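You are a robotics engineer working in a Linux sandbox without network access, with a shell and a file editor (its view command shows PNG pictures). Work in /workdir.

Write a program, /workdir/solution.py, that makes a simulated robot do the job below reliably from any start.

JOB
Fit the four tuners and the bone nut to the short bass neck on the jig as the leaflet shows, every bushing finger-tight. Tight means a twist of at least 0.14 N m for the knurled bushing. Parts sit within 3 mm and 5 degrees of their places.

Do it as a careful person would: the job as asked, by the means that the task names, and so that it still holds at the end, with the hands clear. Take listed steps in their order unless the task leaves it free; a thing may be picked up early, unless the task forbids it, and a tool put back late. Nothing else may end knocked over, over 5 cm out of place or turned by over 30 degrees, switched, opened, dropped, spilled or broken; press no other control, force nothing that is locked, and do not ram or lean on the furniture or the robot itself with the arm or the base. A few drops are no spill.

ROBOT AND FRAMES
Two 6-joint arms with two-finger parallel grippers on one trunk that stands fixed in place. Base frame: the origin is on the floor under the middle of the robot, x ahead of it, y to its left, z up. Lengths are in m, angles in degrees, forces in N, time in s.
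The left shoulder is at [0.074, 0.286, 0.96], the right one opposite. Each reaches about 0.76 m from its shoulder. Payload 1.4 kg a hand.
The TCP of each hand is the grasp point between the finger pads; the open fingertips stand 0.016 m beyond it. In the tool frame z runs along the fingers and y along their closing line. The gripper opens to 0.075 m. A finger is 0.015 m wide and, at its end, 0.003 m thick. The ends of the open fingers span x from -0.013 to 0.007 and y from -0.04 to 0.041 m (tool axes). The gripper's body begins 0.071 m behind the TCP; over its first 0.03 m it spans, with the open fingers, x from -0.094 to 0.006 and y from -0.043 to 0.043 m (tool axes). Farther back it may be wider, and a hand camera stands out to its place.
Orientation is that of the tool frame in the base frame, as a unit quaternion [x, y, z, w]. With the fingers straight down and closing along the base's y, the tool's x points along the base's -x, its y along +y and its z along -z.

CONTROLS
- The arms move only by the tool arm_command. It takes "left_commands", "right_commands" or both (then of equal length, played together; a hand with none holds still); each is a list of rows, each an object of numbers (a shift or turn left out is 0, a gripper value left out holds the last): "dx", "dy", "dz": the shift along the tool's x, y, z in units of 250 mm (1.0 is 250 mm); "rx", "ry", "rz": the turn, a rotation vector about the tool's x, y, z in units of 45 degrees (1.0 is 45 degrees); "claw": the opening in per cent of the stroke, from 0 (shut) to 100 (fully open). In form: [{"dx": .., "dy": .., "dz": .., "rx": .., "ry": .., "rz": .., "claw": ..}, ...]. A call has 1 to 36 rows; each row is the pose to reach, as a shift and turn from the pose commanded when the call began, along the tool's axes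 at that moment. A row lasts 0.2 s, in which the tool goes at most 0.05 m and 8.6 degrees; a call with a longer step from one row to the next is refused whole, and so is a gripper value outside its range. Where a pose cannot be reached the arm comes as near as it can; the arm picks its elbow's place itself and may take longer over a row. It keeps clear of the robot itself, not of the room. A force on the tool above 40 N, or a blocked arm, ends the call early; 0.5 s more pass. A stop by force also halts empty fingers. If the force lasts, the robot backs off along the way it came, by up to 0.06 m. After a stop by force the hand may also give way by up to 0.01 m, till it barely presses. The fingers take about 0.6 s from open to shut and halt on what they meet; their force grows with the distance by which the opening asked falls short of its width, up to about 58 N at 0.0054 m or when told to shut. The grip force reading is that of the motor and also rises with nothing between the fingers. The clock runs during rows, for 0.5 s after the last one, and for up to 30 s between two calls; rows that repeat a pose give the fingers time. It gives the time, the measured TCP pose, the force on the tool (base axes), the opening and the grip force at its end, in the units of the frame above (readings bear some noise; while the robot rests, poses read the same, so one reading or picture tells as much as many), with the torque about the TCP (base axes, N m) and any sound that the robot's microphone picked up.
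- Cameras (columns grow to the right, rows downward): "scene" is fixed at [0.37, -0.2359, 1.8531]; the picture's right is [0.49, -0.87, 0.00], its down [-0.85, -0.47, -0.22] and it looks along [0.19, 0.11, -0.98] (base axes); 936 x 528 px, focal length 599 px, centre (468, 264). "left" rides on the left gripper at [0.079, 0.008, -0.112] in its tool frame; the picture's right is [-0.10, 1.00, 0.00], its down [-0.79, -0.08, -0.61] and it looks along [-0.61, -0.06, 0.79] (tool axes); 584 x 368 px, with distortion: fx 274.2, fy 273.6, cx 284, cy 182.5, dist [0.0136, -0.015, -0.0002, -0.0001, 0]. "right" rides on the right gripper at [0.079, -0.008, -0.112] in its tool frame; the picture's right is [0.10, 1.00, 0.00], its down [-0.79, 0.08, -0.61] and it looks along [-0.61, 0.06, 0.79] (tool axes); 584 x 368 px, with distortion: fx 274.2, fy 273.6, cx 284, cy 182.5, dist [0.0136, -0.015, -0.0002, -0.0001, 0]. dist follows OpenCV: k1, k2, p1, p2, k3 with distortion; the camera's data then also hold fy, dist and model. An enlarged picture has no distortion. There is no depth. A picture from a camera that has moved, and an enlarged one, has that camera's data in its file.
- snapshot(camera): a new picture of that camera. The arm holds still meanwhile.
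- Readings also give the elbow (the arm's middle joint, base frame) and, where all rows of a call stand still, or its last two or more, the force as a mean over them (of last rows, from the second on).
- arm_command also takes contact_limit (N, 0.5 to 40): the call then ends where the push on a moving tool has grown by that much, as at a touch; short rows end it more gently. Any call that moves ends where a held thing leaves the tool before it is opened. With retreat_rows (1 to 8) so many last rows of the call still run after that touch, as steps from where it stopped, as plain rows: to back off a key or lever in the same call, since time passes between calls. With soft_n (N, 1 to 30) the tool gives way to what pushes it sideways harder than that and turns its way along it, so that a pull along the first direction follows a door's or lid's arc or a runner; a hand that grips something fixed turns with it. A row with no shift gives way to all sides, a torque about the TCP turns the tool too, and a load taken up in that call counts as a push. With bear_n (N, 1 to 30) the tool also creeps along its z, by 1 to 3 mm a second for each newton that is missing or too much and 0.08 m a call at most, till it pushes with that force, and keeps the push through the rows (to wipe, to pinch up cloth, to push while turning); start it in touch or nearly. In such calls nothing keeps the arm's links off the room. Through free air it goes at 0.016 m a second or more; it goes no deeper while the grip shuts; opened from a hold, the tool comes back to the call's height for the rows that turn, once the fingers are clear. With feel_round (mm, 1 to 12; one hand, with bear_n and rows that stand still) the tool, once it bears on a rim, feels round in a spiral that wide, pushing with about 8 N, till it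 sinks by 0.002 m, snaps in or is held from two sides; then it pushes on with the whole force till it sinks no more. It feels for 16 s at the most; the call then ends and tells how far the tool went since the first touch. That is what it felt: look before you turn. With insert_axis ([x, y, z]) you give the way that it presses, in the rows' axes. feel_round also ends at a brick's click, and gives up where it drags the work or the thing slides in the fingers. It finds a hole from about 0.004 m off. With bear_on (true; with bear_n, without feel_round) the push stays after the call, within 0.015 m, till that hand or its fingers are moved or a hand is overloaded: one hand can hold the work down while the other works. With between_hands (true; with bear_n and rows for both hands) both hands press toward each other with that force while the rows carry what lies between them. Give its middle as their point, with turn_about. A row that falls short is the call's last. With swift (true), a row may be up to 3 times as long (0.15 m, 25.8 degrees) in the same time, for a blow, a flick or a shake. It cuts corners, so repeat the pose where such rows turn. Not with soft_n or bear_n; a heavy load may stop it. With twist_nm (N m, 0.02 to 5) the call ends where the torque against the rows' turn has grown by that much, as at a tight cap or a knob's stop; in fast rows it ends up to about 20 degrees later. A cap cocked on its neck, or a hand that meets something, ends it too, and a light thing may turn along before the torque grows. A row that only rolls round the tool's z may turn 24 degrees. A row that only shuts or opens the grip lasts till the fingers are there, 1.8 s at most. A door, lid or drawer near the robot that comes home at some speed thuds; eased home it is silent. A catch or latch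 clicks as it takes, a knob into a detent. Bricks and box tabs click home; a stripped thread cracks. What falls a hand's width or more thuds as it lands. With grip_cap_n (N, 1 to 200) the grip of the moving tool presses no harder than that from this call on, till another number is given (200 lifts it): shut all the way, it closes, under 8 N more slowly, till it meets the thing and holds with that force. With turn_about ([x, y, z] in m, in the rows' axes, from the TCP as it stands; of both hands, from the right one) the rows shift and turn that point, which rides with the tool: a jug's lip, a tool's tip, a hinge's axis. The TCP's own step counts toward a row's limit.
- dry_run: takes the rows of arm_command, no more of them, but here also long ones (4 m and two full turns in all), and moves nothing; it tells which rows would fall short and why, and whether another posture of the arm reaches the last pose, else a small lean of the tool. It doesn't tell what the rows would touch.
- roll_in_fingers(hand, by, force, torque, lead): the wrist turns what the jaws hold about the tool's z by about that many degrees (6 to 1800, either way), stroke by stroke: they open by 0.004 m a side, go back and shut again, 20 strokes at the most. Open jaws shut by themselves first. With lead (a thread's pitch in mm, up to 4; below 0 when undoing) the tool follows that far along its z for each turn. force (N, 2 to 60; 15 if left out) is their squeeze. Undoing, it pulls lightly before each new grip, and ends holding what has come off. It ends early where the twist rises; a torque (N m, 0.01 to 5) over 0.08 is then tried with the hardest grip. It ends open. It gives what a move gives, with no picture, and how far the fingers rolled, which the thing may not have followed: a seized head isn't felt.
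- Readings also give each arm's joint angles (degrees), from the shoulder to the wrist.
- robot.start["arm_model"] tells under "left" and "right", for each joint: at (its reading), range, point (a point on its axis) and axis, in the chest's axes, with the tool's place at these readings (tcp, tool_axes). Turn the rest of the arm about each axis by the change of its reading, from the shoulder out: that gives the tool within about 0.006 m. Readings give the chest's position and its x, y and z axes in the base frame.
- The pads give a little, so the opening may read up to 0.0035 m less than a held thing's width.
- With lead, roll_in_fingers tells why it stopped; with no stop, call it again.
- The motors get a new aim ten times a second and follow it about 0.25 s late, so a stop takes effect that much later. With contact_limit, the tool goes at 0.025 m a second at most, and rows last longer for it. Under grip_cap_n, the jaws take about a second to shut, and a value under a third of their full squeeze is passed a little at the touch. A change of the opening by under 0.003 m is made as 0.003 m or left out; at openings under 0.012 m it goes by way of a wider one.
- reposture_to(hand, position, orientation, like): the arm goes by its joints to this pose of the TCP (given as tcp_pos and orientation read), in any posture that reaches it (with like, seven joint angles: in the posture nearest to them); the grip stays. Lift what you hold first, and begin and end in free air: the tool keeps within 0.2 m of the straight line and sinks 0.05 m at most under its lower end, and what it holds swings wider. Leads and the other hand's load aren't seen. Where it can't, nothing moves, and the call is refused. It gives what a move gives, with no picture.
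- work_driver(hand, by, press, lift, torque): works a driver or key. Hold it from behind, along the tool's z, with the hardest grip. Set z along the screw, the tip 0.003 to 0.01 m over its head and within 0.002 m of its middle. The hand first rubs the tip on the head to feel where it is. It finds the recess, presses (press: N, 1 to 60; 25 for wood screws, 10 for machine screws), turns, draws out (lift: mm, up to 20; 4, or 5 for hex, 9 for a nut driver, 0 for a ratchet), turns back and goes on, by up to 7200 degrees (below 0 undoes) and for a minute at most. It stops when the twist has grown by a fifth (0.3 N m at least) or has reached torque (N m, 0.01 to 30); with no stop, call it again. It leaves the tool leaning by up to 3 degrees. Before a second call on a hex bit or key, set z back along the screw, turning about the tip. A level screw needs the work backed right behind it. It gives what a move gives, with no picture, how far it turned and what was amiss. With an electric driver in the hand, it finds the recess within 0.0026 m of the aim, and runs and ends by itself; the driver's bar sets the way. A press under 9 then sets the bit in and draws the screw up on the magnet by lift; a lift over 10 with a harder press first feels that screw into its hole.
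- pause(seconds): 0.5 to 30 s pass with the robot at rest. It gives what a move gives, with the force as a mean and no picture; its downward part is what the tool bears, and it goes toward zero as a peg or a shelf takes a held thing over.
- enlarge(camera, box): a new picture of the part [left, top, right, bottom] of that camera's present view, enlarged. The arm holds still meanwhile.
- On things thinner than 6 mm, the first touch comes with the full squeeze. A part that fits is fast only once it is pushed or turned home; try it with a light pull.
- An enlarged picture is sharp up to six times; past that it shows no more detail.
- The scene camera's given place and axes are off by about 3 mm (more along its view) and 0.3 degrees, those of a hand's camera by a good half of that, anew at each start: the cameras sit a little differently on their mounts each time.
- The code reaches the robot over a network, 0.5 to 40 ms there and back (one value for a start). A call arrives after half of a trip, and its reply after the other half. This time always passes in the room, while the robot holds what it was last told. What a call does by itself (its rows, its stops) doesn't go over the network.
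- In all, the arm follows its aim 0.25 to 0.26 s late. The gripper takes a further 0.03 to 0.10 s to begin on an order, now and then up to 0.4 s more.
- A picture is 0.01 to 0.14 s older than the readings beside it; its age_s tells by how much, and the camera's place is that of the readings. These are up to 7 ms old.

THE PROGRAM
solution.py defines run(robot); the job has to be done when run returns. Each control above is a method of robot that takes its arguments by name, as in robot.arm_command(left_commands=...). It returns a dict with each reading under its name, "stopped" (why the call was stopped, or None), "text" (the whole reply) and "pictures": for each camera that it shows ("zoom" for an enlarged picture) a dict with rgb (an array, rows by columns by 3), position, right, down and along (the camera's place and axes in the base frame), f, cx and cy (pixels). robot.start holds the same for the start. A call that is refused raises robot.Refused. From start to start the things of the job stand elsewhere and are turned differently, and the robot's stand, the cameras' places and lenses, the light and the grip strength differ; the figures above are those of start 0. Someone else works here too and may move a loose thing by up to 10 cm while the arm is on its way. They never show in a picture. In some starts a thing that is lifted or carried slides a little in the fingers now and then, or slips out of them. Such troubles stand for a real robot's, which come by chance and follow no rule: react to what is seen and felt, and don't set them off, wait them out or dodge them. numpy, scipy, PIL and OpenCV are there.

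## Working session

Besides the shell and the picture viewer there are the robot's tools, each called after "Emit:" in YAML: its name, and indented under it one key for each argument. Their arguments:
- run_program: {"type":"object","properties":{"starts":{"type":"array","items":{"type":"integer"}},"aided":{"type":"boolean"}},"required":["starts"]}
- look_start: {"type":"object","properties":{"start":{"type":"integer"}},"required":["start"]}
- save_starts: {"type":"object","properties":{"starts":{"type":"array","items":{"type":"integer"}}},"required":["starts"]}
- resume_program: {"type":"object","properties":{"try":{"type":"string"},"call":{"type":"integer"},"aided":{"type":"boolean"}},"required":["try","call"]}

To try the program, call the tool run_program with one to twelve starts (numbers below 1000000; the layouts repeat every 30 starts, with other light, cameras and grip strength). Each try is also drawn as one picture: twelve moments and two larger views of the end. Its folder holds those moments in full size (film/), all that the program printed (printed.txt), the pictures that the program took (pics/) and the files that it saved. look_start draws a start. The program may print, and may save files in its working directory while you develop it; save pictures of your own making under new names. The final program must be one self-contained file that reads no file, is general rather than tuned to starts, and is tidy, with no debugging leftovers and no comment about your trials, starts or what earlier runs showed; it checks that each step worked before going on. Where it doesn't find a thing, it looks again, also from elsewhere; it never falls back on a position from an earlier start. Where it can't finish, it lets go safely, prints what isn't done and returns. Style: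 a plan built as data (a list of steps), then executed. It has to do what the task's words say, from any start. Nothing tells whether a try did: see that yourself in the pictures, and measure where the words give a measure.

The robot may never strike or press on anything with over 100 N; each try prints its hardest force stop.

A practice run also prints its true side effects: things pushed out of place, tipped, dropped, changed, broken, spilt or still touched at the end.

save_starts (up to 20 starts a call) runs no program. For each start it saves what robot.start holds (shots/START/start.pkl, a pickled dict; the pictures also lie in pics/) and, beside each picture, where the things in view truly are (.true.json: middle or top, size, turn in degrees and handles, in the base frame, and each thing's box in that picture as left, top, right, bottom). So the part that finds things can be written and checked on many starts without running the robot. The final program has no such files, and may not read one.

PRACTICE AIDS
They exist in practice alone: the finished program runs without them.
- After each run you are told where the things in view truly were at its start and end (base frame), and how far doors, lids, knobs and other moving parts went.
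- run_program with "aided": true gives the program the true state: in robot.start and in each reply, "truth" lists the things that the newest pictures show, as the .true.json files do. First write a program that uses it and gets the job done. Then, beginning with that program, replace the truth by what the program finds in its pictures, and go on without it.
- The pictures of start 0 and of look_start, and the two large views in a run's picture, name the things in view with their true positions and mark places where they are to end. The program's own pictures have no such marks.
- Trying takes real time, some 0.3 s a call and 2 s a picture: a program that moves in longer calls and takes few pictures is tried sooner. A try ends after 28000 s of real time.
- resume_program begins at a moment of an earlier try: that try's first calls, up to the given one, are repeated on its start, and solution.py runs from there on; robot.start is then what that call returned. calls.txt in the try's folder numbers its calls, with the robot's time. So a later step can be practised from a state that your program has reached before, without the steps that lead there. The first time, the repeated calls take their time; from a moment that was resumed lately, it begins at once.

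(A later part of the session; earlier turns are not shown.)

```bash
cd /workdir; cat src/30_arm* src/40_cell*
```

```text
# ---------------------------------------------------------------- the arms (joints in degrees)

UPPER_ARM, FOREARM, CRANK, WRIST, HAND, TCP_OFFSET = 0.264, 0.2522, 13.76, 0.0739, 0.1664, 0.044
LEAST_BEND, BEND = 10, np.array([0, -0.49, 1, -0.51, 0, 0])
LIMITS = np.array([[-148, -88, CRANK + LEAST_BEND, -88, 2, -118], [173, 118, 175, 88, 178, 118]])
FOLDED = np.array([-80.0, -20, 115, 70, 90, 0])
STIFFNESS = np.array([80.0, 80, 80, 10, 10, 10]) * DEG
BACKLASH = np.array([0.11, 0.06, 0.01, 0.02, 0.09, 0.05])
SCATTER = np.array([0.12, 0.22, 0.4, 0.25, 0.15, 0.14])
LEAST_STEP = np.array([0.15, 0.45, 0.5, 0.2, 0.15, 0.15])
JOINT_SETS = [np.flatnonzero(chosen) for chosen in itertools.product((0, 1), repeat=6)][1:]
TRIMS = 14
STROKE = 0.075
PAD = np.array([2.0, 0.0, 10.3]) * MM
NO_LOAD = (0.0, (0, 0, 0))

# An arm that rests further than this behind its aim counts as blocked.  Under a heavy load, the
# joints that are to stay are therefore left to their friction.
MOST_LEAD, EASED = np.array([0.06, 9 * DEG]), np.array([0, 0.7, 0.7, 0.7, 0, 0])

# What the filter learns: joint offsets, the shoulder's pose, two link lengths, the give of three
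# joints under gravity, a rest that holds only near the present posture, and a shift of the tool.
ERROR_START = np.r_[np.zeros(6), 2 * MM, 0, -3 * MM, 0, -0.7 * DEG, 0, 0, 0, 0.06, 0, 0.24, np.zeros(9)]
ERROR_SPREAD = np.r_[0.6, 0.8, 0.6, 3.2, 1.6, 2.2, spread(6, 2, 0.35, 0.15), MM, MM,
                     0.04, 0.1, 0.2, spread(0.8, 0.8, 0.17, 0.17), 3.5 * MM, 1.5 * MM, 2 * MM]
LOCAL, TOOL_SHIFT = slice(17, 23), slice(23, 26)
UPRIGHT = np.array([0.0, 30, 90, 60, 90, 0])


def shoulder(side):
    return np.array([0.06, -0.3 * side, 0.96])


def chain(side, q, longer=(0.0, 0.0)):
    """The tool's pose, and each joint's axis with a point on it; side is 1 for the right arm."""
    swing = shift(*shoulder(side)) @ turn("z", side * q[0])
    pitches = np.array([q[1], q[1] + q[2] - CRANK, q[1] + q[2] + q[3]]) * DEG
    lengths = np.array([UPPER_ARM + longer[0], FOREARM + longer[1], WRIST])
    local = np.zeros((6, 3))
    local[2:5, 0], local[2:5, 2] = (lengths * np.sin(pitches)).cumsum(), (lengths * np.cos(pitches)).cumsum()
    local[1:, 0] += 0.02
    local[5] = local[4]
    wrist = swing @ shift(*local[4]) @ turn("y", pitches[2] / DEG) @ turn("x", side * (q[4] - 90))
    axes = np.array([(0, 0, side), *[swing[:3, 1]] * 3, side * wrist[:3, 0], side * wrist[:3, 2]])
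    return wrist @ turn("z", side * q[5]) @ shift(TCP_OFFSET, 0, HAND), axes, apply(swing, local)


def joints_for(side, pose):
    """The joint angles for a pose of the tool; the elbow comes out straight where it is too far."""
    wrist = apply(pose, (-TCP_OFFSET, 0, -HAND)) - shoulder(side)
    swing = np.arctan2(wrist[1], wrist[0]) / DEG
    local = turn("z", -swing) @ pose
    across, pitch = np.arcsin(np.clip(-local[1, 2], -1, 1)), np.arctan2(local[0, 2], local[2, 2]) % (2 * np.pi)
    roll = heading(turn("x", -across / DEG) @ turn("y", -pitch / DEG) @ local)
    out, up = np.hypot(*wrist[:2]) - 0.02 - WRIST * np.sin(pitch), wrist[2] - WRIST * np.cos(pitch)
    bend = np.arccos(np.clip((out ** 2 + up ** 2 - UPPER_ARM ** 2 - FOREARM ** 2)
                             / (2 * UPPER_ARM * FOREARM), -1, 1))
    lift = np.arctan2(out, up) - np.arctan2(FOREARM * np.sin(bend), UPPER_ARM + FOREARM * np.cos(bend))
    return np.array([side * swing, lift / DEG, bend / DEG + CRANK, (pitch - lift - bend) / DEG - CRANK,
                     side * across / DEG + 90, side * roll])


def jacobian(side, q, point=(0, 0, 0)):
    """The shift of a point that rides with the tool, and the tool's turn, for one degree of each joint."""
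    tool, axes, points = chain(side, q)
    return np.vstack([np.cross(axes, apply(tool, point) - points).T, axes.T]) * DEG


def damped(slope, miss, damping):
    """The damped least-squares step that makes up for a miss."""
    return slope.T @ np.linalg.solve(slope @ slope.T + damping ** 2 * np.eye(len(miss)), miss)


def gravity(side, q, load=NO_LOAD):
    """The torques on the joints from the arm's own weight, and from a load (kg, place in tool axes)."""
    tool, axes, points = chain(side, q)
    places = np.vstack([points[2:5], apply(tool, [(-0.041, 0, -0.11), load[1]])])
    lever = places[:, None] - points
    torques = 9.81 * (axes[:, 1] * lever[..., 0] - axes[:, 0] * lever[..., 1])
    carried = np.arange(6) <= np.array([[1], [2], [3], [5]])
    return np.array([1.1, 0.68, 0.22, 1.0]) @ (torques[:4] * carried), load[0] * torques[4]


def room(q):
    """How many degrees the joints keep from their limits."""
    return min((q - LIMITS[0]).min(), (LIMITS[1] - q).min())


class Arm:
    """One arm: where it truly is, and moves that allow for its friction.

    aim holds what the joints were last told; after a halt that is known only roughly, and the arm
    is adrift.  q holds their readings plus the nudge, and is what postures are planned in.
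    pose() gives the hand's place among the things, as learned from pictures.
    """

    def __init__(self, robot, name):
        self.robot, self.name, self.side = robot, name, 1 if name == "right" else -1
        self.errors, self.doubt = ERROR_START.copy(), np.diag(ERROR_SPREAD ** 2)
        self.q = self.reading = self.aim = self.mount = self.held = self.grip = self.taken_from = self.held_width = None
        self.play, self.bias, self.bias_doubt = np.zeros(6), np.zeros(6), np.full(6, 0.01)
        self.load, self.adrift, self.offset_slope = NO_LOAD, True, jacobian(self.side, UPRIGHT)[:3]
        self.read(robot.start)
        self.last_seen_at = self.q

    def read(self, reply):
        rounded = np.delete(reply[self.name + "_joint angles"], 2)
        miss = reply[self.name + "_tcp_pos"] - chain(self.side, rounded)[0][:3, 3]
        self.reading = rounded + damped(jacobian(self.side, rounded)[:3], miss, 0.0035)
        q = self.reading + self.nudge(self.reading)
        if self.q is not None:
            step = q - self.q
            self.play = np.clip(self.play - step * (np.abs(step) > 0.07), -BACKLASH, BACKLASH)
        self.q, self.width = q, reply[self.name + "_grip_width"]
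        self.force, self.moment = (np.array(reply[self.name + key]) for key in ("_ft_force", "_moment"))
        if self.held:
            self.held.pose = self.pose() @ self.grip

    # ---- where the hand is

    def nudge(self, reading, errors=None):
        """How far the joints stand from a reading, so that their offsets hardly shift an upright tool.

        It grows as the elbow straightens, and follows the reading by about a degree a row.
        """
        errors = self.errors if errors is None else errors
        twist = np.r_[errors[TOOL_SHIFT] - self.offset_slope @ errors[:6], 0, 0, 0]
        return damped(jacobian(self.side, reading), twist, 0.01 * DEG)

    def lost_bend(self, q):
        """The square of the least bend that the nudge leaves the elbow; below zero where it straightens it."""
        return 4 * self.nudge(q)[2] * (q[2] - CRANK)

    def reachable(self, q):
        """The posture within the joints' limits; where the elbow would be too straight, the hand falls short."""
        for _ in range(3):
            q = q + max(CRANK + np.sqrt(LEAST_BEND ** 2 + max(self.lost_bend(q), 0)) - q[2], 0) * BEND
        return np.clip(q, *LIMITS)

    def reading_for(self, q):
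        reading = q = self.reachable(q)
        for _ in range(3):
            elbow = (q[2] + CRANK + np.sqrt(max((q[2] - CRANK) ** 2 - self.lost_bend(reading), 0))) / 2
            reading = q - self.nudge(reading + (elbow - reading[2]) * BEND)
        return reading

    def pose(self, q=None, errors=None):
        if q is None:
            q = self.q if errors is None else self.reading + self.nudge(self.reading, errors)
        errors = self.errors if errors is None else errors
        bent = q + errors[:6] + self.play
        bent[1:4] += errors[14:17] * sum(gravity(self.side, q, self.load))[1:4]
        tool = motion(errors[6:12], shoulder(self.side)) @ chain(self.side, bent, errors[12:14])[0]
        return motion(errors[LOCAL], tool[:3, 3]) @ tool

    def solve(self, pose, rounds=3):
        """The posture in which the hand is at that pose."""
        q = joints_for(self.side, pose)
        for _ in range(rounds):
            q = joints_for(self.side, chain(self.side, q)[0] @ inverse(self.pose(q)) @ pose)
        return q

    def eye(self):
        """The camera's pose, how it depends on the errors, and its covariance."""
        fade = np.ones(len(self.errors))
        fade[LOCAL] = np.exp(-np.sqrt(np.sum((self.q - self.last_seen_at) ** 2) + 9) / 50)
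        self.last_seen_at = self.q
        self.errors = ERROR_START + fade * (self.errors - ERROR_START)
        self.doubt = self.doubt * np.outer(fade, fade) + np.diag((1 - fade ** 2) * ERROR_SPREAD ** 2)
        eye = self.pose() @ self.mount
        slope = np.stack([gap(self.pose(errors=self.errors + 0.01 * step) @ self.mount, eye) / (0.01 * step.sum())
                          for step in np.diag(ERROR_SPREAD)], 1)
        return eye, slope, slope @ self.doubt @ slope.T

    def learn(self, slope, miss, information):
        """Takes in how far the camera was found from where it was thought to be."""
        noise = slope @ self.doubt @ slope.T + np.diag(spread(0.25, 0.25, 0.05, 0.05) ** 2)
        gain = self.doubt @ slope.T @ information @ np.linalg.inv(noise @ information + np.eye(6))
        self.errors = self.errors + gain @ miss
        self.doubt = self.doubt - gain @ slope @ self.doubt
        self.q = self.reading + self.nudge(self.reading)
        if self.held:
            self.held.pose = self.pose() @ self.grip

    def hold(self, part, mass, middle=(0, 0, 0)):
        """Notes that the fingers have shut on a part, which has brought it to their middle."""
        self.held, self.grip = part, inverse(self.pose()) @ part.pose
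        self.taken_from, self.held_width = part.pose, self.width
        self.grip[1, 3] -= apply(self.grip, middle)[1]
        self.load = (mass, apply(self.grip, middle))
        part.pose = self.pose() @ self.grip

    def holding(self):
        return self.held is not None and self.width > max(0.5 * self.held_width, self.held_width - 0.005)

    @property
    def laden(self):
        return self.load[0] > 0.2

    # ---- moves

    def lead(self, q, way):
        """How far the joints' aim has to lead so that they come to rest at q, each going that way or not at all."""
        own, load = gravity(self.side, q, self.load)
        torque, way = np.abs(own + load), np.where(way == 0, EASED * self.laden, way)
        ahead = np.array([0.22, 0.25, 0.6, 0.42, 0.6, 0.5]) + np.array([0, 0.085, 0, 0.42, 0.4, 0]) * torque
        behind = np.array([0.22, 0.0, 0.82, 0.35, 0.6, 0.5]) + np.array([0, 0.148, 0, 0.62, 0.4, 0]) * torque
        return self.bias - load / STIFFNESS + (ahead - behind) / 2 + way * (ahead + behind) / 2

    def aim_for(self, q, way):
        return self.reading_for(q) + self.lead(q, way)

    def rows_between(self, start, end, pace):
        """The tool's poses from one aim to another, close enough for a row each and for the nudge to keep up."""
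        count = 1
        while True:
            aims = np.linspace(start, end, count + 1)
            poses = [chain(self.side, aim)[0] for aim in aims]
            gaps = np.array([gap(b, a) for a, b in zip(poses, poses[1:])]).reshape(-1, 2, 3)
            nudges = np.abs(np.diff([[*self.nudge(aim), 100 / (aim[2] - CRANK)] for aim in aims], axis=0))
            excess = max((np.linalg.norm(gaps, axis=2) / (0.049, 8.4 * DEG)).max() / pace,
                         (nudges[:, :6].max(1) + nudges[:, 6]).max() / 1.1)
            if excess < 1:
                return poses[1:]
            count = int(count * excess) + 1

    def send(self, aims, width=None, hold=2, pace=1.0, wait=0, **options):
        """Goes through the aims, in as many rows as the limits of a row ask for."""
        poses, last = [chain(self.side, self.aim)[0]] * (1 + wait), self.aim
        for aim in aims:
            aim = np.clip(aim, *LIMITS)
            poses, last = poses + self.rows_between(last, aim, pace), aim
        poses += poses[-1:] * hold
        self.aim = last
        for first in range(0, len(poses) - 1, 36):
            rows = []
            for pose in poses[first + 1:first + 37]:
                twist = gap(inverse(poses[first]) @ pose, np.eye(4)) / np.repeat([0.25, 45 * DEG], 3)
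                rows.append(dict(zip(("dx", "dy", "dz", "rx", "ry", "rz"), twist.tolist())))
                if width is not None:
                    rows[-1]["claw"] = float(np.clip(100 * width / STROKE, 0, 100))
            reply = self.robot.arm_command(**{self.name + "_commands": rows}, **options)
            self.read(reply)
            if reply["stopped"]:
                self.aim, self.adrift = self.reading, True
                raise Halt(f"the {self.name} arm was stopped: {reply['stopped']}")

    def reposture(self, q):
        """Goes to a posture by the robot's own means, after which its aim is known again."""
        tool = chain(self.side, q)[0]
        self.read(self.robot.reposture_to(
            hand=self.name, position=tool[:3, 3].tolist(), like=np.insert(q, 2, 0).tolist(),
            orientation=Rotation.from_matrix(tool[:3, :3]).as_quat().tolist()))
        self.aim, self.adrift = np.array(q, float), False

    def find_aim(self):
        """Ends being adrift; the hand has to be in free air."""
        if self.adrift:
            self.reposture(np.clip(self.aim_for(self.q, 0), LIMITS[0] + 1, LIMITS[1] - 1))

    def aims_along(self, path):
        aims = []
        for start, end in zip([self.q] + list(path), path):
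            way = np.sign(end - start) * (np.abs(end - start) > 0.12)
            if np.abs(end - start).max() > 12:
                aims.append(self.aim_for(start + (end - start) * 3 / np.abs(end - start).max(), way))
            if way.any():
                pieces = int(abs(end[2] - start[2]) / 25) + 1
                aims += [self.aim_for(q, way) for q in np.linspace(start, end, pieces + 1)[1:]]
        return aims

    def follow(self, path, **options):
        """Goes through the postures of a path."""
        aims = self.aims_along(path)
        self.send(aims + (aims[-1:] + [self.aim_for(path[-1], 0)]) * self.laden, **options)

    def line(self, target, pace=0.4, **options):
        """Goes straight to a pose."""
        start = self.pose()
        way = gap(target, start)
        count = int(max(np.linalg.norm(way[:3]) / 0.015, np.linalg.norm(way[3:]) / (6 * DEG))) + 1
        self.follow([self.solve(motion(way * share, start[:3, 3]) @ start)
                     for share in np.arange(1, count + 1) / count], pace=pace, **options)

    def lifted(self, q, height, joints=(1, 3)):
        """The posture with the pads that much higher, by the shoulder and the wrist alone."""
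        q, goal = np.array(q, float), apply(chain(self.side, q)[0], PAD) + (0, 0, height)
        rows = slice(2 if len(joints) == 1 else 0, 3)
        for _ in range(3):
            miss = goal - apply(chain(self.side, q)[0], PAD)
            q[list(joints)] += np.linalg.lstsq(jacobian(self.side, q, PAD)[rows, joints], miss[rows], rcond=None)[0]
        return q

    def rise(self, height, **options):
        """Goes straight up or down, while the joints that land least exactly stay stuck."""
        count = int(abs(height) / 0.012) + 1
        self.follow([self.lifted(self.q, height * (i + 1) / count) for i in range(count)], **options)

    def press(self, depth, push=0.0):
        """Lowers the hand by the shoulder alone, which then pushes as if to go further by push."""
        way = np.eye(6)[1]
        self.send([self.aim_for(self.q, 0)] + [self.aim_for(self.lifted(self.q, -share * (depth + push), (1,)), way)
                                               for share in np.linspace(0, 1, 5)])

    def step(self, change):
        """Turns some joints a little and leaves the others stuck."""
        way, start = np.sign(change), self.q
        goal = start + (self.play + change + way * BACKLASH) * np.abs(way)
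        lead = self.lead(goal, way)
        further = way * (way * (self.aim - self.reading - (goal - start + lead)) + 0.18).clip(0)
        expected = self.reading_for(goal) + further
        self.send([expected + lead])
        moved = way * (self.q - start) > 0.1
        gain = moved * self.bias_doubt / (self.bias_doubt + SCATTER ** 2)
        self.bias += gain * (expected - self.reading).clip(-2, 2)
        self.bias_doubt = (1 - gain) * self.bias_doubt + 0.02 * SCATTER ** 2

    def miss(self, target, point, hover=None):
        """How far a point of the hand is from its target, and how the joints change that.

        With hover, the hand should stand that much higher, on the arc along which press() goes.
        """
        miss, slope = gap(target @ shift(*point), self.pose() @ shift(*point)), jacobian(self.side, self.q, point)
        if hover is None:
            return miss, slope
        shear = np.eye(6)
        shear[:, 2] = -slope[:, 1] / slope[2, 1]
        shear[2, 2] = 1
        return shear @ miss + hover * np.eye(6)[2], shear @ slope

    def overreach(self, change):
        """How much a step would leave the laden arm too far behind its aim."""
        if not self.laden:
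            return 0.0
        lag = jacobian(self.side, self.q) @ self.lead(self.q, np.sign(change))
        return max((np.linalg.norm(lag.reshape(2, 3), axis=1) / MOST_LEAD).max() - 1, 0) ** 2

    def settle(self, target, tolerance, point=PAD, hover=None, tries=TRIMS):
        """Trims the hand's pose, by the joints that land most exactly and ever less strictly.

        It tells how many steps that took.
        """
        for steps in range(tries):
            miss, slope = self.miss(target, point, hover)
            miss, slope = miss / tolerance, slope / tolerance[:, None]
            if np.abs(miss).max() < max(1, 0.7 + 0.1 * steps):
                return steps
            options = []
            for joints in JOINT_SETS:
                some, change = slope[:, joints], np.zeros(6)
                change[joints] = damped(some, miss, 0.14)
                change[joints] = np.copysign(np.abs(change).clip(LEAST_STEP, 6), change)[joints]
                rest = np.abs(miss - slope @ change)
                options.append((4 * np.sum((rest - 0.5).clip(0) ** 2) + 0.3 * rest @ rest + 2000 * self.overreach(change)
                                + 0.15 * np.sum((some * SCATTER[joints]) ** 2), change))
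            self.step(min(options, key=lambda option: option[0])[1])
        return tries

    def fingers(self, width, hold=3, **options):
        self.send([self.aim], width, hold, **options)
# ---------------------------------------------------------------- the bench and what is on it

WORK_AREA = np.array([(0.28, -0.68), (0.80, 0.66)])

# For each kind: how many there are, the height of its top, the hues in which it stands out,
# the headings to try, and the share of its edges that has to be seen.
SEARCH = {
    "jig": (1, 22, [(-1, 0, 0)], range(-12, 13, 3), 0.5),
    "neck": (1, 24, [(0.8, 0.55, -0.3)], range(-42, 43, 3), 0.5),
    "rest": (1, 6, [(-0.6, -0.6, -0.4)], range(-45, 46, 3), 0.5),
    "tuner": (4, 12, [(-0.3, 0.2, 0.9)], range(0, 360, 10), 0.5),
    "nut": (1, NUT_HIGH, [(0, 0.4, 0.9)], range(0, 180, 10), 0.5),
    "bushing": (4, BUSHING_HIGH, [(0.6, 0.3, -0.75), (0.35, 0, -1), (0.7, 0.7, 0)], [0], 0.6),
    "washer": (4, WASHER_THICK, [(-0.6, -0.4, -0.1)], [0], 0.5),
}


def hand_pose(place, yaw, lean):
    """A hand with a level closing line whose fingers lean from straight down toward a heading."""
    return shift(*place) @ turn("z", yaw) @ turn("y", 180 - lean)


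class Cell:
    """The robot with its arms, the loose things, and those that have been fitted."""

    def __init__(self, robot):
        self.robot, self.arms = robot, [Arm(robot, "left"), Arm(robot, "right")]
        self.loose, self.fitted, self.walls, self.scene = [], {}, [], None

    @property
    def things(self):
        return self.loose + list(self.fitted.values())

    @property
    def jig(self):
        return self.fitted["jig", 0]

    def loose_part(self, kind, goal):
        parts = [part for part in self.loose if part.kind == kind]
        if not parts:
            raise Setback(f"no loose {kind} is to be seen")
        return min(parts, key=lambda part: np.linalg.norm(part.place - goal[:3, 3]))

    def relief(self, margin, without=None):
        return Relief([thing for thing in self.things + self.walls if thing is not without], margin)

    # ---- from above

    def enlarged(self, left, top, width, height):
        reply = self.robot.enlarge(camera="scene", box=[left, top, left + width, top + height])
        return reply["pictures"]["zoom"]

    def panorama(self):
        """The whole view of the scene camera, three times as sharp."""
        self.scene = self.scene or View(self.robot.snapshot(camera="scene")["pictures"]["scene"])
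        width, height = (self.scene.size // 3).tolist()
        tiles = [[self.enlarged(j * width, i * height, width, height) for j in range(3)] for i in range(3)]
        return View(dict(tiles[0][0], rgb=np.vstack([np.hstack([t["rgb"] for t in row]) for row in tiles])))

    def close_up(self, place):
        size = self.scene.size // 6
        corner = np.clip(self.scene.project(place) - size / 2, 0, self.scene.size - size).astype(int)
        return View(self.enlarged(*corner.tolist(), *size.tolist()))

    def find(self, view, kind, count, region=WORK_AREA):
        """The loose things of a kind that a picture shows, apart from those that are known."""
        _, top, hues, yaws, least = SEARCH[kind]
        model = Thing("tuner from above" if kind == "tuner" else kind, standing(0, 0))
        taken = Relief([t for t in self.things if (kind, t.kind) != ("washer", "rest")], 0.005)
        free_turn = len(yaws) > 1
        span = 0.6 * DEG * (yaws[1] - yaws[0]) if free_turn else 0
        found = []
        for hue in hues:
            poses = [(pose, score) for pose, score in likely_poses(view, model, top, hue, yaws, region)
                     if taken.headroom(np.array([(*pose[:2, 3], BENCH + MM)])) > 0]
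            for pose, score in poses[:2 * count + 2]:
                thing = Thing(model.kind, pose)
                moves = grid(thing.place, np.eye(3), (0.003, 0.003, 0, 0, 0, span), (MM, MM, 0, 0, 0, span / 3))
                fit = best_fit([view], [thing], self.things + [GROUND], thing.place,
                               spread(5, 0, 0, 5 * free_turn), moves, 1.5, 2)
                if fit.quality > least:
                    found.append((score * fit.quality, Thing(kind, fit.move @ pose)))
        chosen = []
        for _, thing in sorted(found, key=lambda entry: -entry[0]):
            if len(chosen) < count and all(np.linalg.norm(thing.place - t.place) > 0.018 for t in chosen):
                chosen.append(thing)
        return chosen

    def seated_washers(self, view, rest):
        """The washers that lie in their seats on the rest's ridge."""
        seats = [Thing("washer", rest.pose @ shift(0, -SEAT_PITCH * MM * i, RIDGE * MM)) for i in range(4)]
        fits = [Fit([view], [seat], [rest, GROUND], seat.place, spread(1.5, 0, 0, 0), (2, 1.5)) for seat in seats]
        return [seat.moved(fit.move) for seat, fit in zip(seats, fits) if fit.quality > 0.3]

    def survey(self):
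        """Finds all loose things anew, with the arms out of the way."""
        for arm in self.arms:
            self.park(arm)
            arm.doubt = arm.doubt + np.diag(0.2 * ERROR_SPREAD) ** 2
        view, self.loose = self.panorama(), []
        for kind, (count, *_) in SEARCH.items():
            count -= sum(thing.kind == kind for thing in self.things)
            found = self.find(view, kind, count) if count > 0 else []
            if kind == "rest" and found:
                found += self.seated_washers(view, found[0])
            if kind != "jig":
                self.loose += found
            elif found:
                self.fitted["jig", 0] = found[0]
            elif count:
                raise Setback("the jig is not to be seen")
        if not self.walls:
            rightmost = min(thing.skin()[:, 1].min() for thing in self.things)
            self.walls = [Thing("rear", self.jig.pose), Thing("side", standing(self.jig.place[0], rightmost - 0.05))]

    # ---- from the hands

    def hand_view(self, arm):
        view = View(self.robot.snapshot(camera=arm.name)["pictures"][arm.name])
        if arm.mount is None:
            tool = chain(arm.side, arm.reading)[0]
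            fingers = hand_parts(tool, arm.width)
            moves = grid(tool[:3, 3], view.pose[:3, :3], (0.004, 0.004, 0, 0, 0, 0), (MM,) * 6)
            fit = best_fit([view], fingers, [], view.pose[:3, 3], spread(1.2, 1.2, 0.15, 0.15), moves)
            arm.mount = inverse(tool) @ inverse(fit.move) @ view.pose
        return view

    def look(self, arm, anchors=None):
        """Learns where a hand is from what its camera shows of the anchors (of all things, if none are named)."""
        view = self.hand_view(arm)
        view.pose, slope, doubt = arm.eye()
        eye, axes = view.pose[:3, 3], view.pose[:3, :3]
        hand = hand_parts(arm.pose(), arm.width) + [arm.held] * bool(arm.held) + [GROUND]
        sight = np.sqrt(np.trace(doubt[3:, 3:]) / 3 + np.trace(doubt[:3, :3]) / 3 / 0.15 ** 2)
        doubt = doubt + np.diag(spread(2, 2, 0.5, 0.5) ** 2)
        for span in (min(4 * sight, 7.2 * DEG), 9.6 * DEG):
            moves = grid(eye, axes, (0, 0, 0, span, span, 0.6 * span), np.array([0, 0, 0, 0.6, 0.6, 1.5]) * DEG)
            fit = best_fit([view], self.things, hand, eye, doubt, moves, 2.5)
            miss = gap(fit.move @ shift(*eye), shift(*eye))
            if fit.quality > 0.38 and miss @ np.linalg.solve(doubt, miss) < 45:
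                break
            if fit.count < 150:
                return view
        else:
            raise Setback(f"the {arm.name} camera does not show what it should")
        anchors = anchors or self.things
        others = [thing.moved(fit.move) for thing in self.things if thing not in anchors]
        fit = Fit([view], anchors, others + hand, eye, spread(10, 10, 3, 3), (3, 1.5), fit.move)
        arm.learn(slope, gap(inverse(fit.move) @ view.pose, view.pose), fit.information)
        view.pose = arm.pose() @ arm.mount
        return view

    def refit(self, arm, views, things, sigma, least=0.3):
        """Corrects the pose of some things that move as one, and tells what share of their edges is seen."""
        others = [t for t in self.things if t not in things] + hand_parts(arm.pose(), arm.width) + [GROUND]
        pivot = apply(arm.pose(), PAD) if arm.held in things else things[0].skin().mean(0)
        fit = best_fit(views, things, others, pivot, sigma, scatter(pivot, sigma))
        if fit.quality > least:
            for thing in things:
                thing.pose = fit.move @ thing.pose
            if arm.held in things:
                arm.grip = inverse(arm.pose()) @ arm.held.pose
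        return fit.quality

    # ---- getting about

    @staticmethod
    def waypoints(arm, start, end):
        """Postures that keep a wide swing from bulging out: folded up, or on the straight line."""
        if min(start[0], end[0]) < FOLDED[0] + 10 < max(start[0], end[0]):
            return [np.r_[max(start[0], end[0]), FOLDED[1:]]]
        if abs(start[0] - end[0]) < 20:
            return []
        middle = arm.pose((start + end) / 2)
        middle[:3, 3] = (arm.pose(start) + arm.pose(end))[:3, 3] / 2
        return [arm.reachable(arm.solve(middle))]

    def travel(self, arm, goal, **options):
        """Takes an arm to a posture, no higher over the things than it must go."""
        relief, points = self.relief(0.012), hand_skin(STROKE)
        if arm.held:
            points = np.vstack([points, apply(inverse(arm.pose()), arm.held.skin())])
        heights = [arm.pose(q)[2, 3] for q in (arm.q, goal)]
        for level in min(heights) + np.arange(0, 0.2, 0.015):
            ends = [arm.reachable(arm.lifted(q, max(level - z, 0))) for q, z in zip((arm.q, goal), heights)]
            path = [ends[0], *self.waypoints(arm, *ends), ends[1]]
            postures = np.concatenate([np.linspace(a, b, 20) for a, b in zip(path, path[1:])])
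            if all(relief.headroom(apply(arm.pose(q), points)) > 0.012 for q in postures):
                return arm.follow(path + [goal], **options)
        raise Setback(f"the {arm.name} arm has no clear way")

    def park(self, arm):
        if arm.aim is None:
            arm.reposture(FOLDED)
        elif np.abs(arm.q - FOLDED).max() > 5:
            self.travel(arm, FOLDED)

    def take_turn(self, arm):
        """Parks the other arm; an arm that has not worked yet first looks round to learn its errors."""
        self.park(self.arms[arm is self.arms[0]])
        if arm.mount is not None:
            return True
        toward = apply(self.jig.pose, (-0.1, -0.25 - 0.15 * arm.side, 0)) - shoulder(arm.side)
        bearing = np.arctan2(toward[1], toward[0]) / DEG
        for radius, height, yaw, lean in ((0.38, 0.15, 0, 5), (0.46, 0.14, 30, 30), (0.5, 0.13, -25, 40)):
            place = apply(standing(*shoulder(arm.side)[:2], bearing), (radius, 0, height))
            self.travel(arm, arm.solve(hand_pose(place, bearing + yaw, lean)), width=STROKE, hold=4)
            self.look(arm)
```

```bash
cd /workdir; cat src/50_grips* src/60_moves*
```

```text
# ---------------------------------------------------------------- choosing how to take a part

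YAW_STEP = 6
YAWS, LEANS = np.arange(0, 360, YAW_STEP), np.arange(0, 70, 4)


def pinch(yaw, lean, corner, back=0.0):
    """The hand's pose in a part's frame, with the pads on its upright axis, or back from it."""
    height = corner + 4 * (np.sin(lean * DEG) + np.cos(lean * DEG))
    return turn("z", yaw) @ hand_pose((-back * MM, 0, height * MM), 0, lean) @ shift(*-PAD)


@dataclasses.dataclass
class Hold:
    """A way to hold a part; lengths are in mm."""
    width: float            # between the pads
    opening: float          # of the fingers on their way to it
    release: float          # of the fingers as they leave it in its place; 0 if it cannot be fitted so
    force: float            # of the grip
    corners: tuple = ()     # heights of the fingers' lowest corner above its base
    tilt: float = 0.0       # how far it may lean when it is fitted
    yaws: tuple = tuple(YAWS)
    backs: tuple = (0.0,)   # how far the pads may stay back from its axis

    @property
    def squares(self):
        """Whether the pads meet flat faces, and so turn the part square to them."""
        return len(self.yaws) < len(YAWS)

    @property
    def grips(self):
        return np.array(list(itertools.product(LEANS, self.corners, self.backs)))


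HOLDS = {
    "tuner": [Hold(11.8, 34, 30, 40, (20, 25))],
    "washer": [Hold(24.0, 50, 36, 20, (-3.5,), 16), Hold(24.0, 44, 36, 20, (0.6,), 16)],
    "bushing": [Hold(20.3, 40, 34, 20, (2.0,), 12)],
    "nut": [Hold(4.8, 24, 18, 30, (5.7, 7.0), 12, (0, 180)), Hold(38.0, 52, 0, 20, (1.2,), 0, (90, 270), (0, 4, 5))],
}
MASS = {"tuner": 0.06, "neck": 0.42}
PERIOD = {"tuner": 360, "nut": 180}


def strain(arm, hand):
    """The cost of a pose of the hand that takes the joints near their limits."""
    if room(joints_for(arm.side, hand)) < -14:
        return np.inf
    q = arm.solve(hand, 1)
    if room(q) > 1:
        q[2] = CRANK + np.sqrt(max((q[2] - CRANK) ** 2 - max(arm.lost_bend(q), 0), 0))
    margins = np.minimum(q - LIMITS[0], LIMITS[1] - q)
    return np.sum((1 - margins / np.array([15, 15, 20, 15, 20, 15])).clip(0) ** 2 * 4) if room(q) > 1 else np.inf


@dataclasses.dataclass
class Leg:
    """One carry: the grip in the part's frame, where the part goes, and how much it then leans."""
    cost: float
    arm: Arm = None
    hold: Hold = None
    grip: np.ndarray = None
    goal: np.ndarray = None
    tilt: float = 0.0
    last: bool = True


class Planner:
    """Finds a grip with which an arm can take a part and fit it, or else a place to set it down first."""

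    def __init__(self, cell, part):
        self.cell, self.part = cell, part
        self.reliefs = [cell.relief(margin, part) for margin in (0.002, 0.006, 0.012)]
        self.alike = range(0, len(YAWS), PERIOD.get(part.kind, YAW_STEP) // YAW_STEP)

    def costs(self, arm, pose, hold, opening):
        """The cost of each heading and grip of the hand for the part at that pose."""
        costs = np.full((len(YAWS), len(hold.grips)), np.inf)
        if np.linalg.norm((pose[:3, 3] - shoulder(arm.side))[:2]) > 0.77:
            return costs
        opened, closed = hand_skin(opening * MM), hand_skin(hold.width * MM)
        for yaw, (j, (lean, corner, back)) in itertools.product(hold.yaws, enumerate(hold.grips)):
            hand = pose @ pinch(yaw, lean, corner, back)
            cost = strain(arm, hand)
            if cost < np.inf:
                points = apply(hand, opened)
                tight = [relief.headroom(points) < 0.5 * MM for relief in self.reliefs]
                blocked = tight[0] or self.reliefs[0].headroom(apply(hand, closed)) < 0.5 * MM
                cost += np.inf if blocked else 1.5 * tight[1] + 0.4 * tight[2]
                costs[yaw // YAW_STEP, j] = cost + 0.01 * lean + 0.1 * (corner - hold.corners[0] + back)
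        return costs

    @staticmethod
    def pair(start, end, hold, tilt):
        """For each turn of the part between two tables: the least cost, and the entries that give it."""
        lean, corner, back = np.abs(hold.grips[:, None] - hold.grips).T
        change = np.where((lean <= tilt) & (corner + back == 0), 1.5 * lean / max(tilt, 1), np.inf)
        best = []
        for turned in range(len(YAWS)):
            total = start[:, :, None] + change + np.roll(end, -turned, 0)[:, None]
            best.append((total.min(), *np.unravel_index(total.argmin(), total.shape)))
        return best

    def spots(self, *arms):
        """Free places on the bench, the likeliest for a handover between those arms first."""
        jig = self.cell.jig.place
        x, y = np.meshgrid(np.arange(-0.265, -0.07, 0.01) + jig[0], np.arange(-0.4, jig[1] + 0.13, 0.01))
        places = np.stack([x.ravel(), y.ravel(), np.full(x.size, BENCH)], 1)
        relief = self.reliefs[0]
        free = MM * cv2.distanceTransform(np.uint8(relief.heights == 0), cv2.DIST_L2, 3)[tuple(relief.cells(places).T)]
        rank = 0.1 * np.linalg.norm(places - self.part.place, axis=1) - free.clip(0, 0.045) + 9 * (free < 0.022)
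        for arm in arms:
            rank += (np.linalg.norm((places - shoulder(arm.side))[:, :2], axis=1) - 0.48).clip(0)
        for _ in range(8):
            place = places[rank.argmin()]
            rank[np.linalg.norm(places - place, axis=1) < 0.05] = 99
            yield standing(*place[:2])

    def direct(self, goal, hold, takes):
        """The best carry straight to the goal."""
        best = Leg(np.inf)
        for arm, take in zip(self.cell.arms, takes):
            pairs = self.pair(take, self.costs(arm, goal, hold, hold.release), hold, hold.tilt)
            for turned in self.alike:
                cost, i, j, k = pairs[turned]
                if cost < best.cost:
                    best = Leg(cost, arm, hold, pinch(YAWS[i], *hold.grips[j]), goal @ turn("z", YAWS[turned]),
                               hold.grips[k, 0] - hold.grips[j, 0])
        return best

    def staged(self, goal, hold, takes, best):
        """A carry to a place on the bench from which the part can be fitted, if that beats the best so far."""
        arms, then = self.cell.arms, [other for other in HOLDS[self.part.kind] if other.release][-1]
        fits = [self.costs(arm, goal, then, then.release) for arm in arms]
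        first, second = (int(np.argmin([table.min() for table in tables])) for tables in (takes, fits))
        least = takes[first].min() + fits[second].min() + 3.0
        for spot in self.spots(arms[first], arms[second]):
            if best.cost <= least + 1.2:
                break
            down, up = self.costs(arms[first], spot, hold, hold.opening), self.costs(arms[second], spot, then, then.opening)
            back = np.array(self.pair(fits[second], up, then, then.tilt))[:, 0]
            for turned, (cost, i, j, _) in enumerate(self.pair(takes[first], down, hold, 0)):
                cost += np.roll(back, -turned)[self.alike].min() + 3.0
                pose = spot @ turn("z", YAWS[turned])
                if cost < best.cost and self.reliefs[1].headroom(Thing(self.part.kind, pose).skin()) > -MM:
                    best = Leg(cost, arms[first], hold, pinch(YAWS[i], *hold.grips[j]), pose, 0, False)
        return best

    def leg(self, goal):
        """The next carry that brings the part toward its goal."""
        for hold in HOLDS[self.part.kind]:
            takes = [self.costs(arm, self.part.pose, hold, hold.opening) for arm in self.cell.arms]
            best = self.direct(goal, hold, takes) if hold.release else Leg(np.inf)
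            if best.cost > 4.2:
                best = self.staged(goal, hold, takes, best)
            if best.cost < np.inf:
                return best
        raise Setback(f"no arm can take the {self.part.kind} where it has to go")
# ---------------------------------------------------------------- taking and placing

HOVER = 0.006


def locate(cell, arm, part):
    """Corrects a loose part's pose from the hand's camera; a washer on the rest goes with the rest."""
    rest = [t for t in cell.loose if t.kind == "rest" or (t.kind == "washer" and t.place[2] > BENCH + 0.01)]
    sigma = spread(3, 0, 0, 1 if part in rest else 4 * (part.kind in PERIOD))
    return cell.refit(arm, [cell.look(arm)], rest if part in rest else [part], sigma) > 0.3


def shut(arm, hold):
    """Closes the fingers and tells whether they are as far apart as the part is wide."""
    arm.fingers(max(hold.width - 7, 0) * MM, 6, grip_cap_n=hold.force)
    return -3.5 < arm.width / MM - hold.width < 1.5


def take(cell, part, leg):
    """Closes the fingers on a loose part and lifts it."""
    arm, grip = leg.arm, leg.grip

    def above(height):
        return arm.lifted(arm.solve(part.pose @ grip), height)

    cell.travel(arm, above(0.045), width=leg.hold.opening * MM)
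    if not locate(cell, arm, part):
        raise Setback(f"the {part.kind} is not where it was")
    arm.settle(arm.pose(above(0.045)), spread(2.5, 10, 2, 2))
    arm.rise(apply(part.pose @ grip, PAD)[2] + 0.004 - apply(arm.pose(), PAD)[2])
    locate(cell, arm, part)
    if arm.settle(part.pose @ grip, spread(1.2, 0.9, 1.5, 1.5)) == TRIMS:
        raise Setback(f"the hand does not get to the {part.kind}")
    if not shut(arm, leg.hold):
        raise Setback(f"the fingers missed the {part.kind}")
    if leg.hold.squares:
        part.pose = motion(np.r_[0, 0, 0, np.cross((part.pose @ grip)[:3, 1], arm.pose()[:3, 1])], part.place) @ part.pose
    cell.loose.remove(part)
    arm.hold(part, MASS.get(part.kind, 0.0))
    arm.rise(0.02)


def inspect(cell, arm, anchors=None):
    """Looks where the hand is, and how the part sits in it."""
    part = arm.held
    if not arm.holding():
        raise Setback(f"the {part.kind} has slipped out of the fingers")
    views, sigma = [cell.look(arm, anchors)], spread(1, 2, 2, 3 * (part.kind == "tuner"))
    if cell.refit(arm, views, [part], sigma) < 0.3:
        cell.refit(arm, views, [part], 3 * sigma, 0.45)


def hand_for(arm, leg, height, lead=0.0):
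    """The hand's pose that has the held part that high over its goal, and further out by lead."""
    across = (leg.goal @ leg.grip)[:3, 1]
    outward = (leg.goal[:3, 3] - shoulder(arm.side)) * [1, 1, 0]
    move = np.r_[lead * outward / np.linalg.norm(outward) + [0, 0, height], -leg.tilt * DEG * across]
    return motion(move, leg.goal[:3, 3]) @ leg.goal @ inverse(arm.grip)


def over_goal(arm, leg):
    return arm.held.place[2] - leg.goal[2, 3]


def line_up(cell, arm, leg, entry, tolerance, lead=0.0):
    """Looks and trims till a press will take the held part through its place's entry, that high over the goal."""
    for wider in (1, 1.2, 1.4, 1.6):
        inspect(cell, arm, list(cell.fitted.values()))
        if not arm.settle(hand_for(arm, leg, entry, lead), wider * tolerance, arm.grip[:3, 3], HOVER):
            return


def insert(cell, arm, leg, entry, depth, tolerance, leads=(0.3, -0.7, 1.3, -1.7, 2.3, -2.7)):
    """Carries the held part over its place and presses it in through the entry, by that depth."""
    cell.travel(arm, arm.lifted(arm.solve(hand_for(arm, leg, entry)), 0.024))
    for lead in leads:
        line_up(cell, arm, leg, entry, tolerance, lead * MM)
        arm.press(over_goal(arm, leg) - entry + depth, 0.004)
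        inspect(cell, arm, list(cell.fitted.values()))
        if over_goal(arm, leg) < entry - 0.55 * depth:
            return
        arm.rise(0.008)
    raise Setback(f"the {arm.held.kind} does not go into its place")


def let_go(arm, width):
    arm.load = NO_LOAD
    arm.send([arm.aim_for(arm.q, 0)], hold=1)
    arm.fingers(width * MM)
    part, arm.held = arm.held, None
    return part


def leave_fitted(cell, leg, index, pose, height):
    """Lets go of the held part in its place and lifts the hand off it."""
    part = let_go(leg.arm, leg.hold.release)
    part.pose, cell.fitted[part.kind, index] = pose, part
    leg.arm.rise(height)


def confirm(cell, arm, key, sigma):
    """Looks whether a part that has been let go sits in its place; if not, it counts as lost."""
    part = cell.fitted.pop(key)
    place = part.pose
    quality = cell.refit(arm, [cell.look(arm, list(cell.fitted.values()))], [part], sigma)
    off = gap(part.pose, place)
    if quality < 0.35 or np.linalg.norm(off[:3]) > 0.003 or np.linalg.norm(off[3:]) > 3 * DEG:
        raise Setback(f"the {part.kind} does not sit in its place")
    part.pose, cell.fitted[key] = place, part


def set_down(cell, arm, goal):
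    """Puts the held part down, upright, at a free place."""
    cell.travel(arm, arm.lifted(arm.solve(goal @ inverse(arm.grip)), 0.02))
    with contextlib.suppress(Setback):
        inspect(cell, arm)
    arm.settle(goal @ inverse(arm.grip), spread(2, 15, 2, 4), arm.grip[:3, 3], 0.015, 4)
    arm.press(arm.held.place[2] - goal[2, 3], 0.002)
    part = let_go(arm, arm.width / MM + 16)
    part.pose = standing(*part.place[:2], heading(part.pose), goal[2, 3] - BENCH)
    cell.loose.append(part)
    arm.rise(0.035)


def fetch(cell, kind, goal):
    """Has an arm take a loose part of that kind, in a grip with which it can be fitted at the goal."""
    part = cell.loose_part(kind, goal)
    for _ in range(4):
        leg = Planner(cell, part).leg(goal)
        if not cell.take_turn(leg.arm):
            leg = Planner(cell, part).leg(goal)
            cell.take_turn(leg.arm)
        take(cell, part, leg)
        if leg.last:
            return leg.arm, leg
        set_down(cell, leg.arm, leg.goal)
    raise Setback(f"no grip was found for the {kind}")


def on_post(cell, index, height):
    return cell.jig.pose @ shift(0, -PITCH * MM * index, height * MM)


def fit_tuner(cell, index):
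    arm, leg = fetch(cell, "tuner", on_post(cell, index, BOARD))
    insert(cell, arm, leg, (RIM - BOARD) * MM, (RIM - BOARD) * MM, spread(0.75, 3.5, 1.5, 1.2))
    leave_fitted(cell, leg, index, leg.goal, 0.04)
    confirm(cell, arm, ("tuner", index), spread(1, 1, 1, 2))
```

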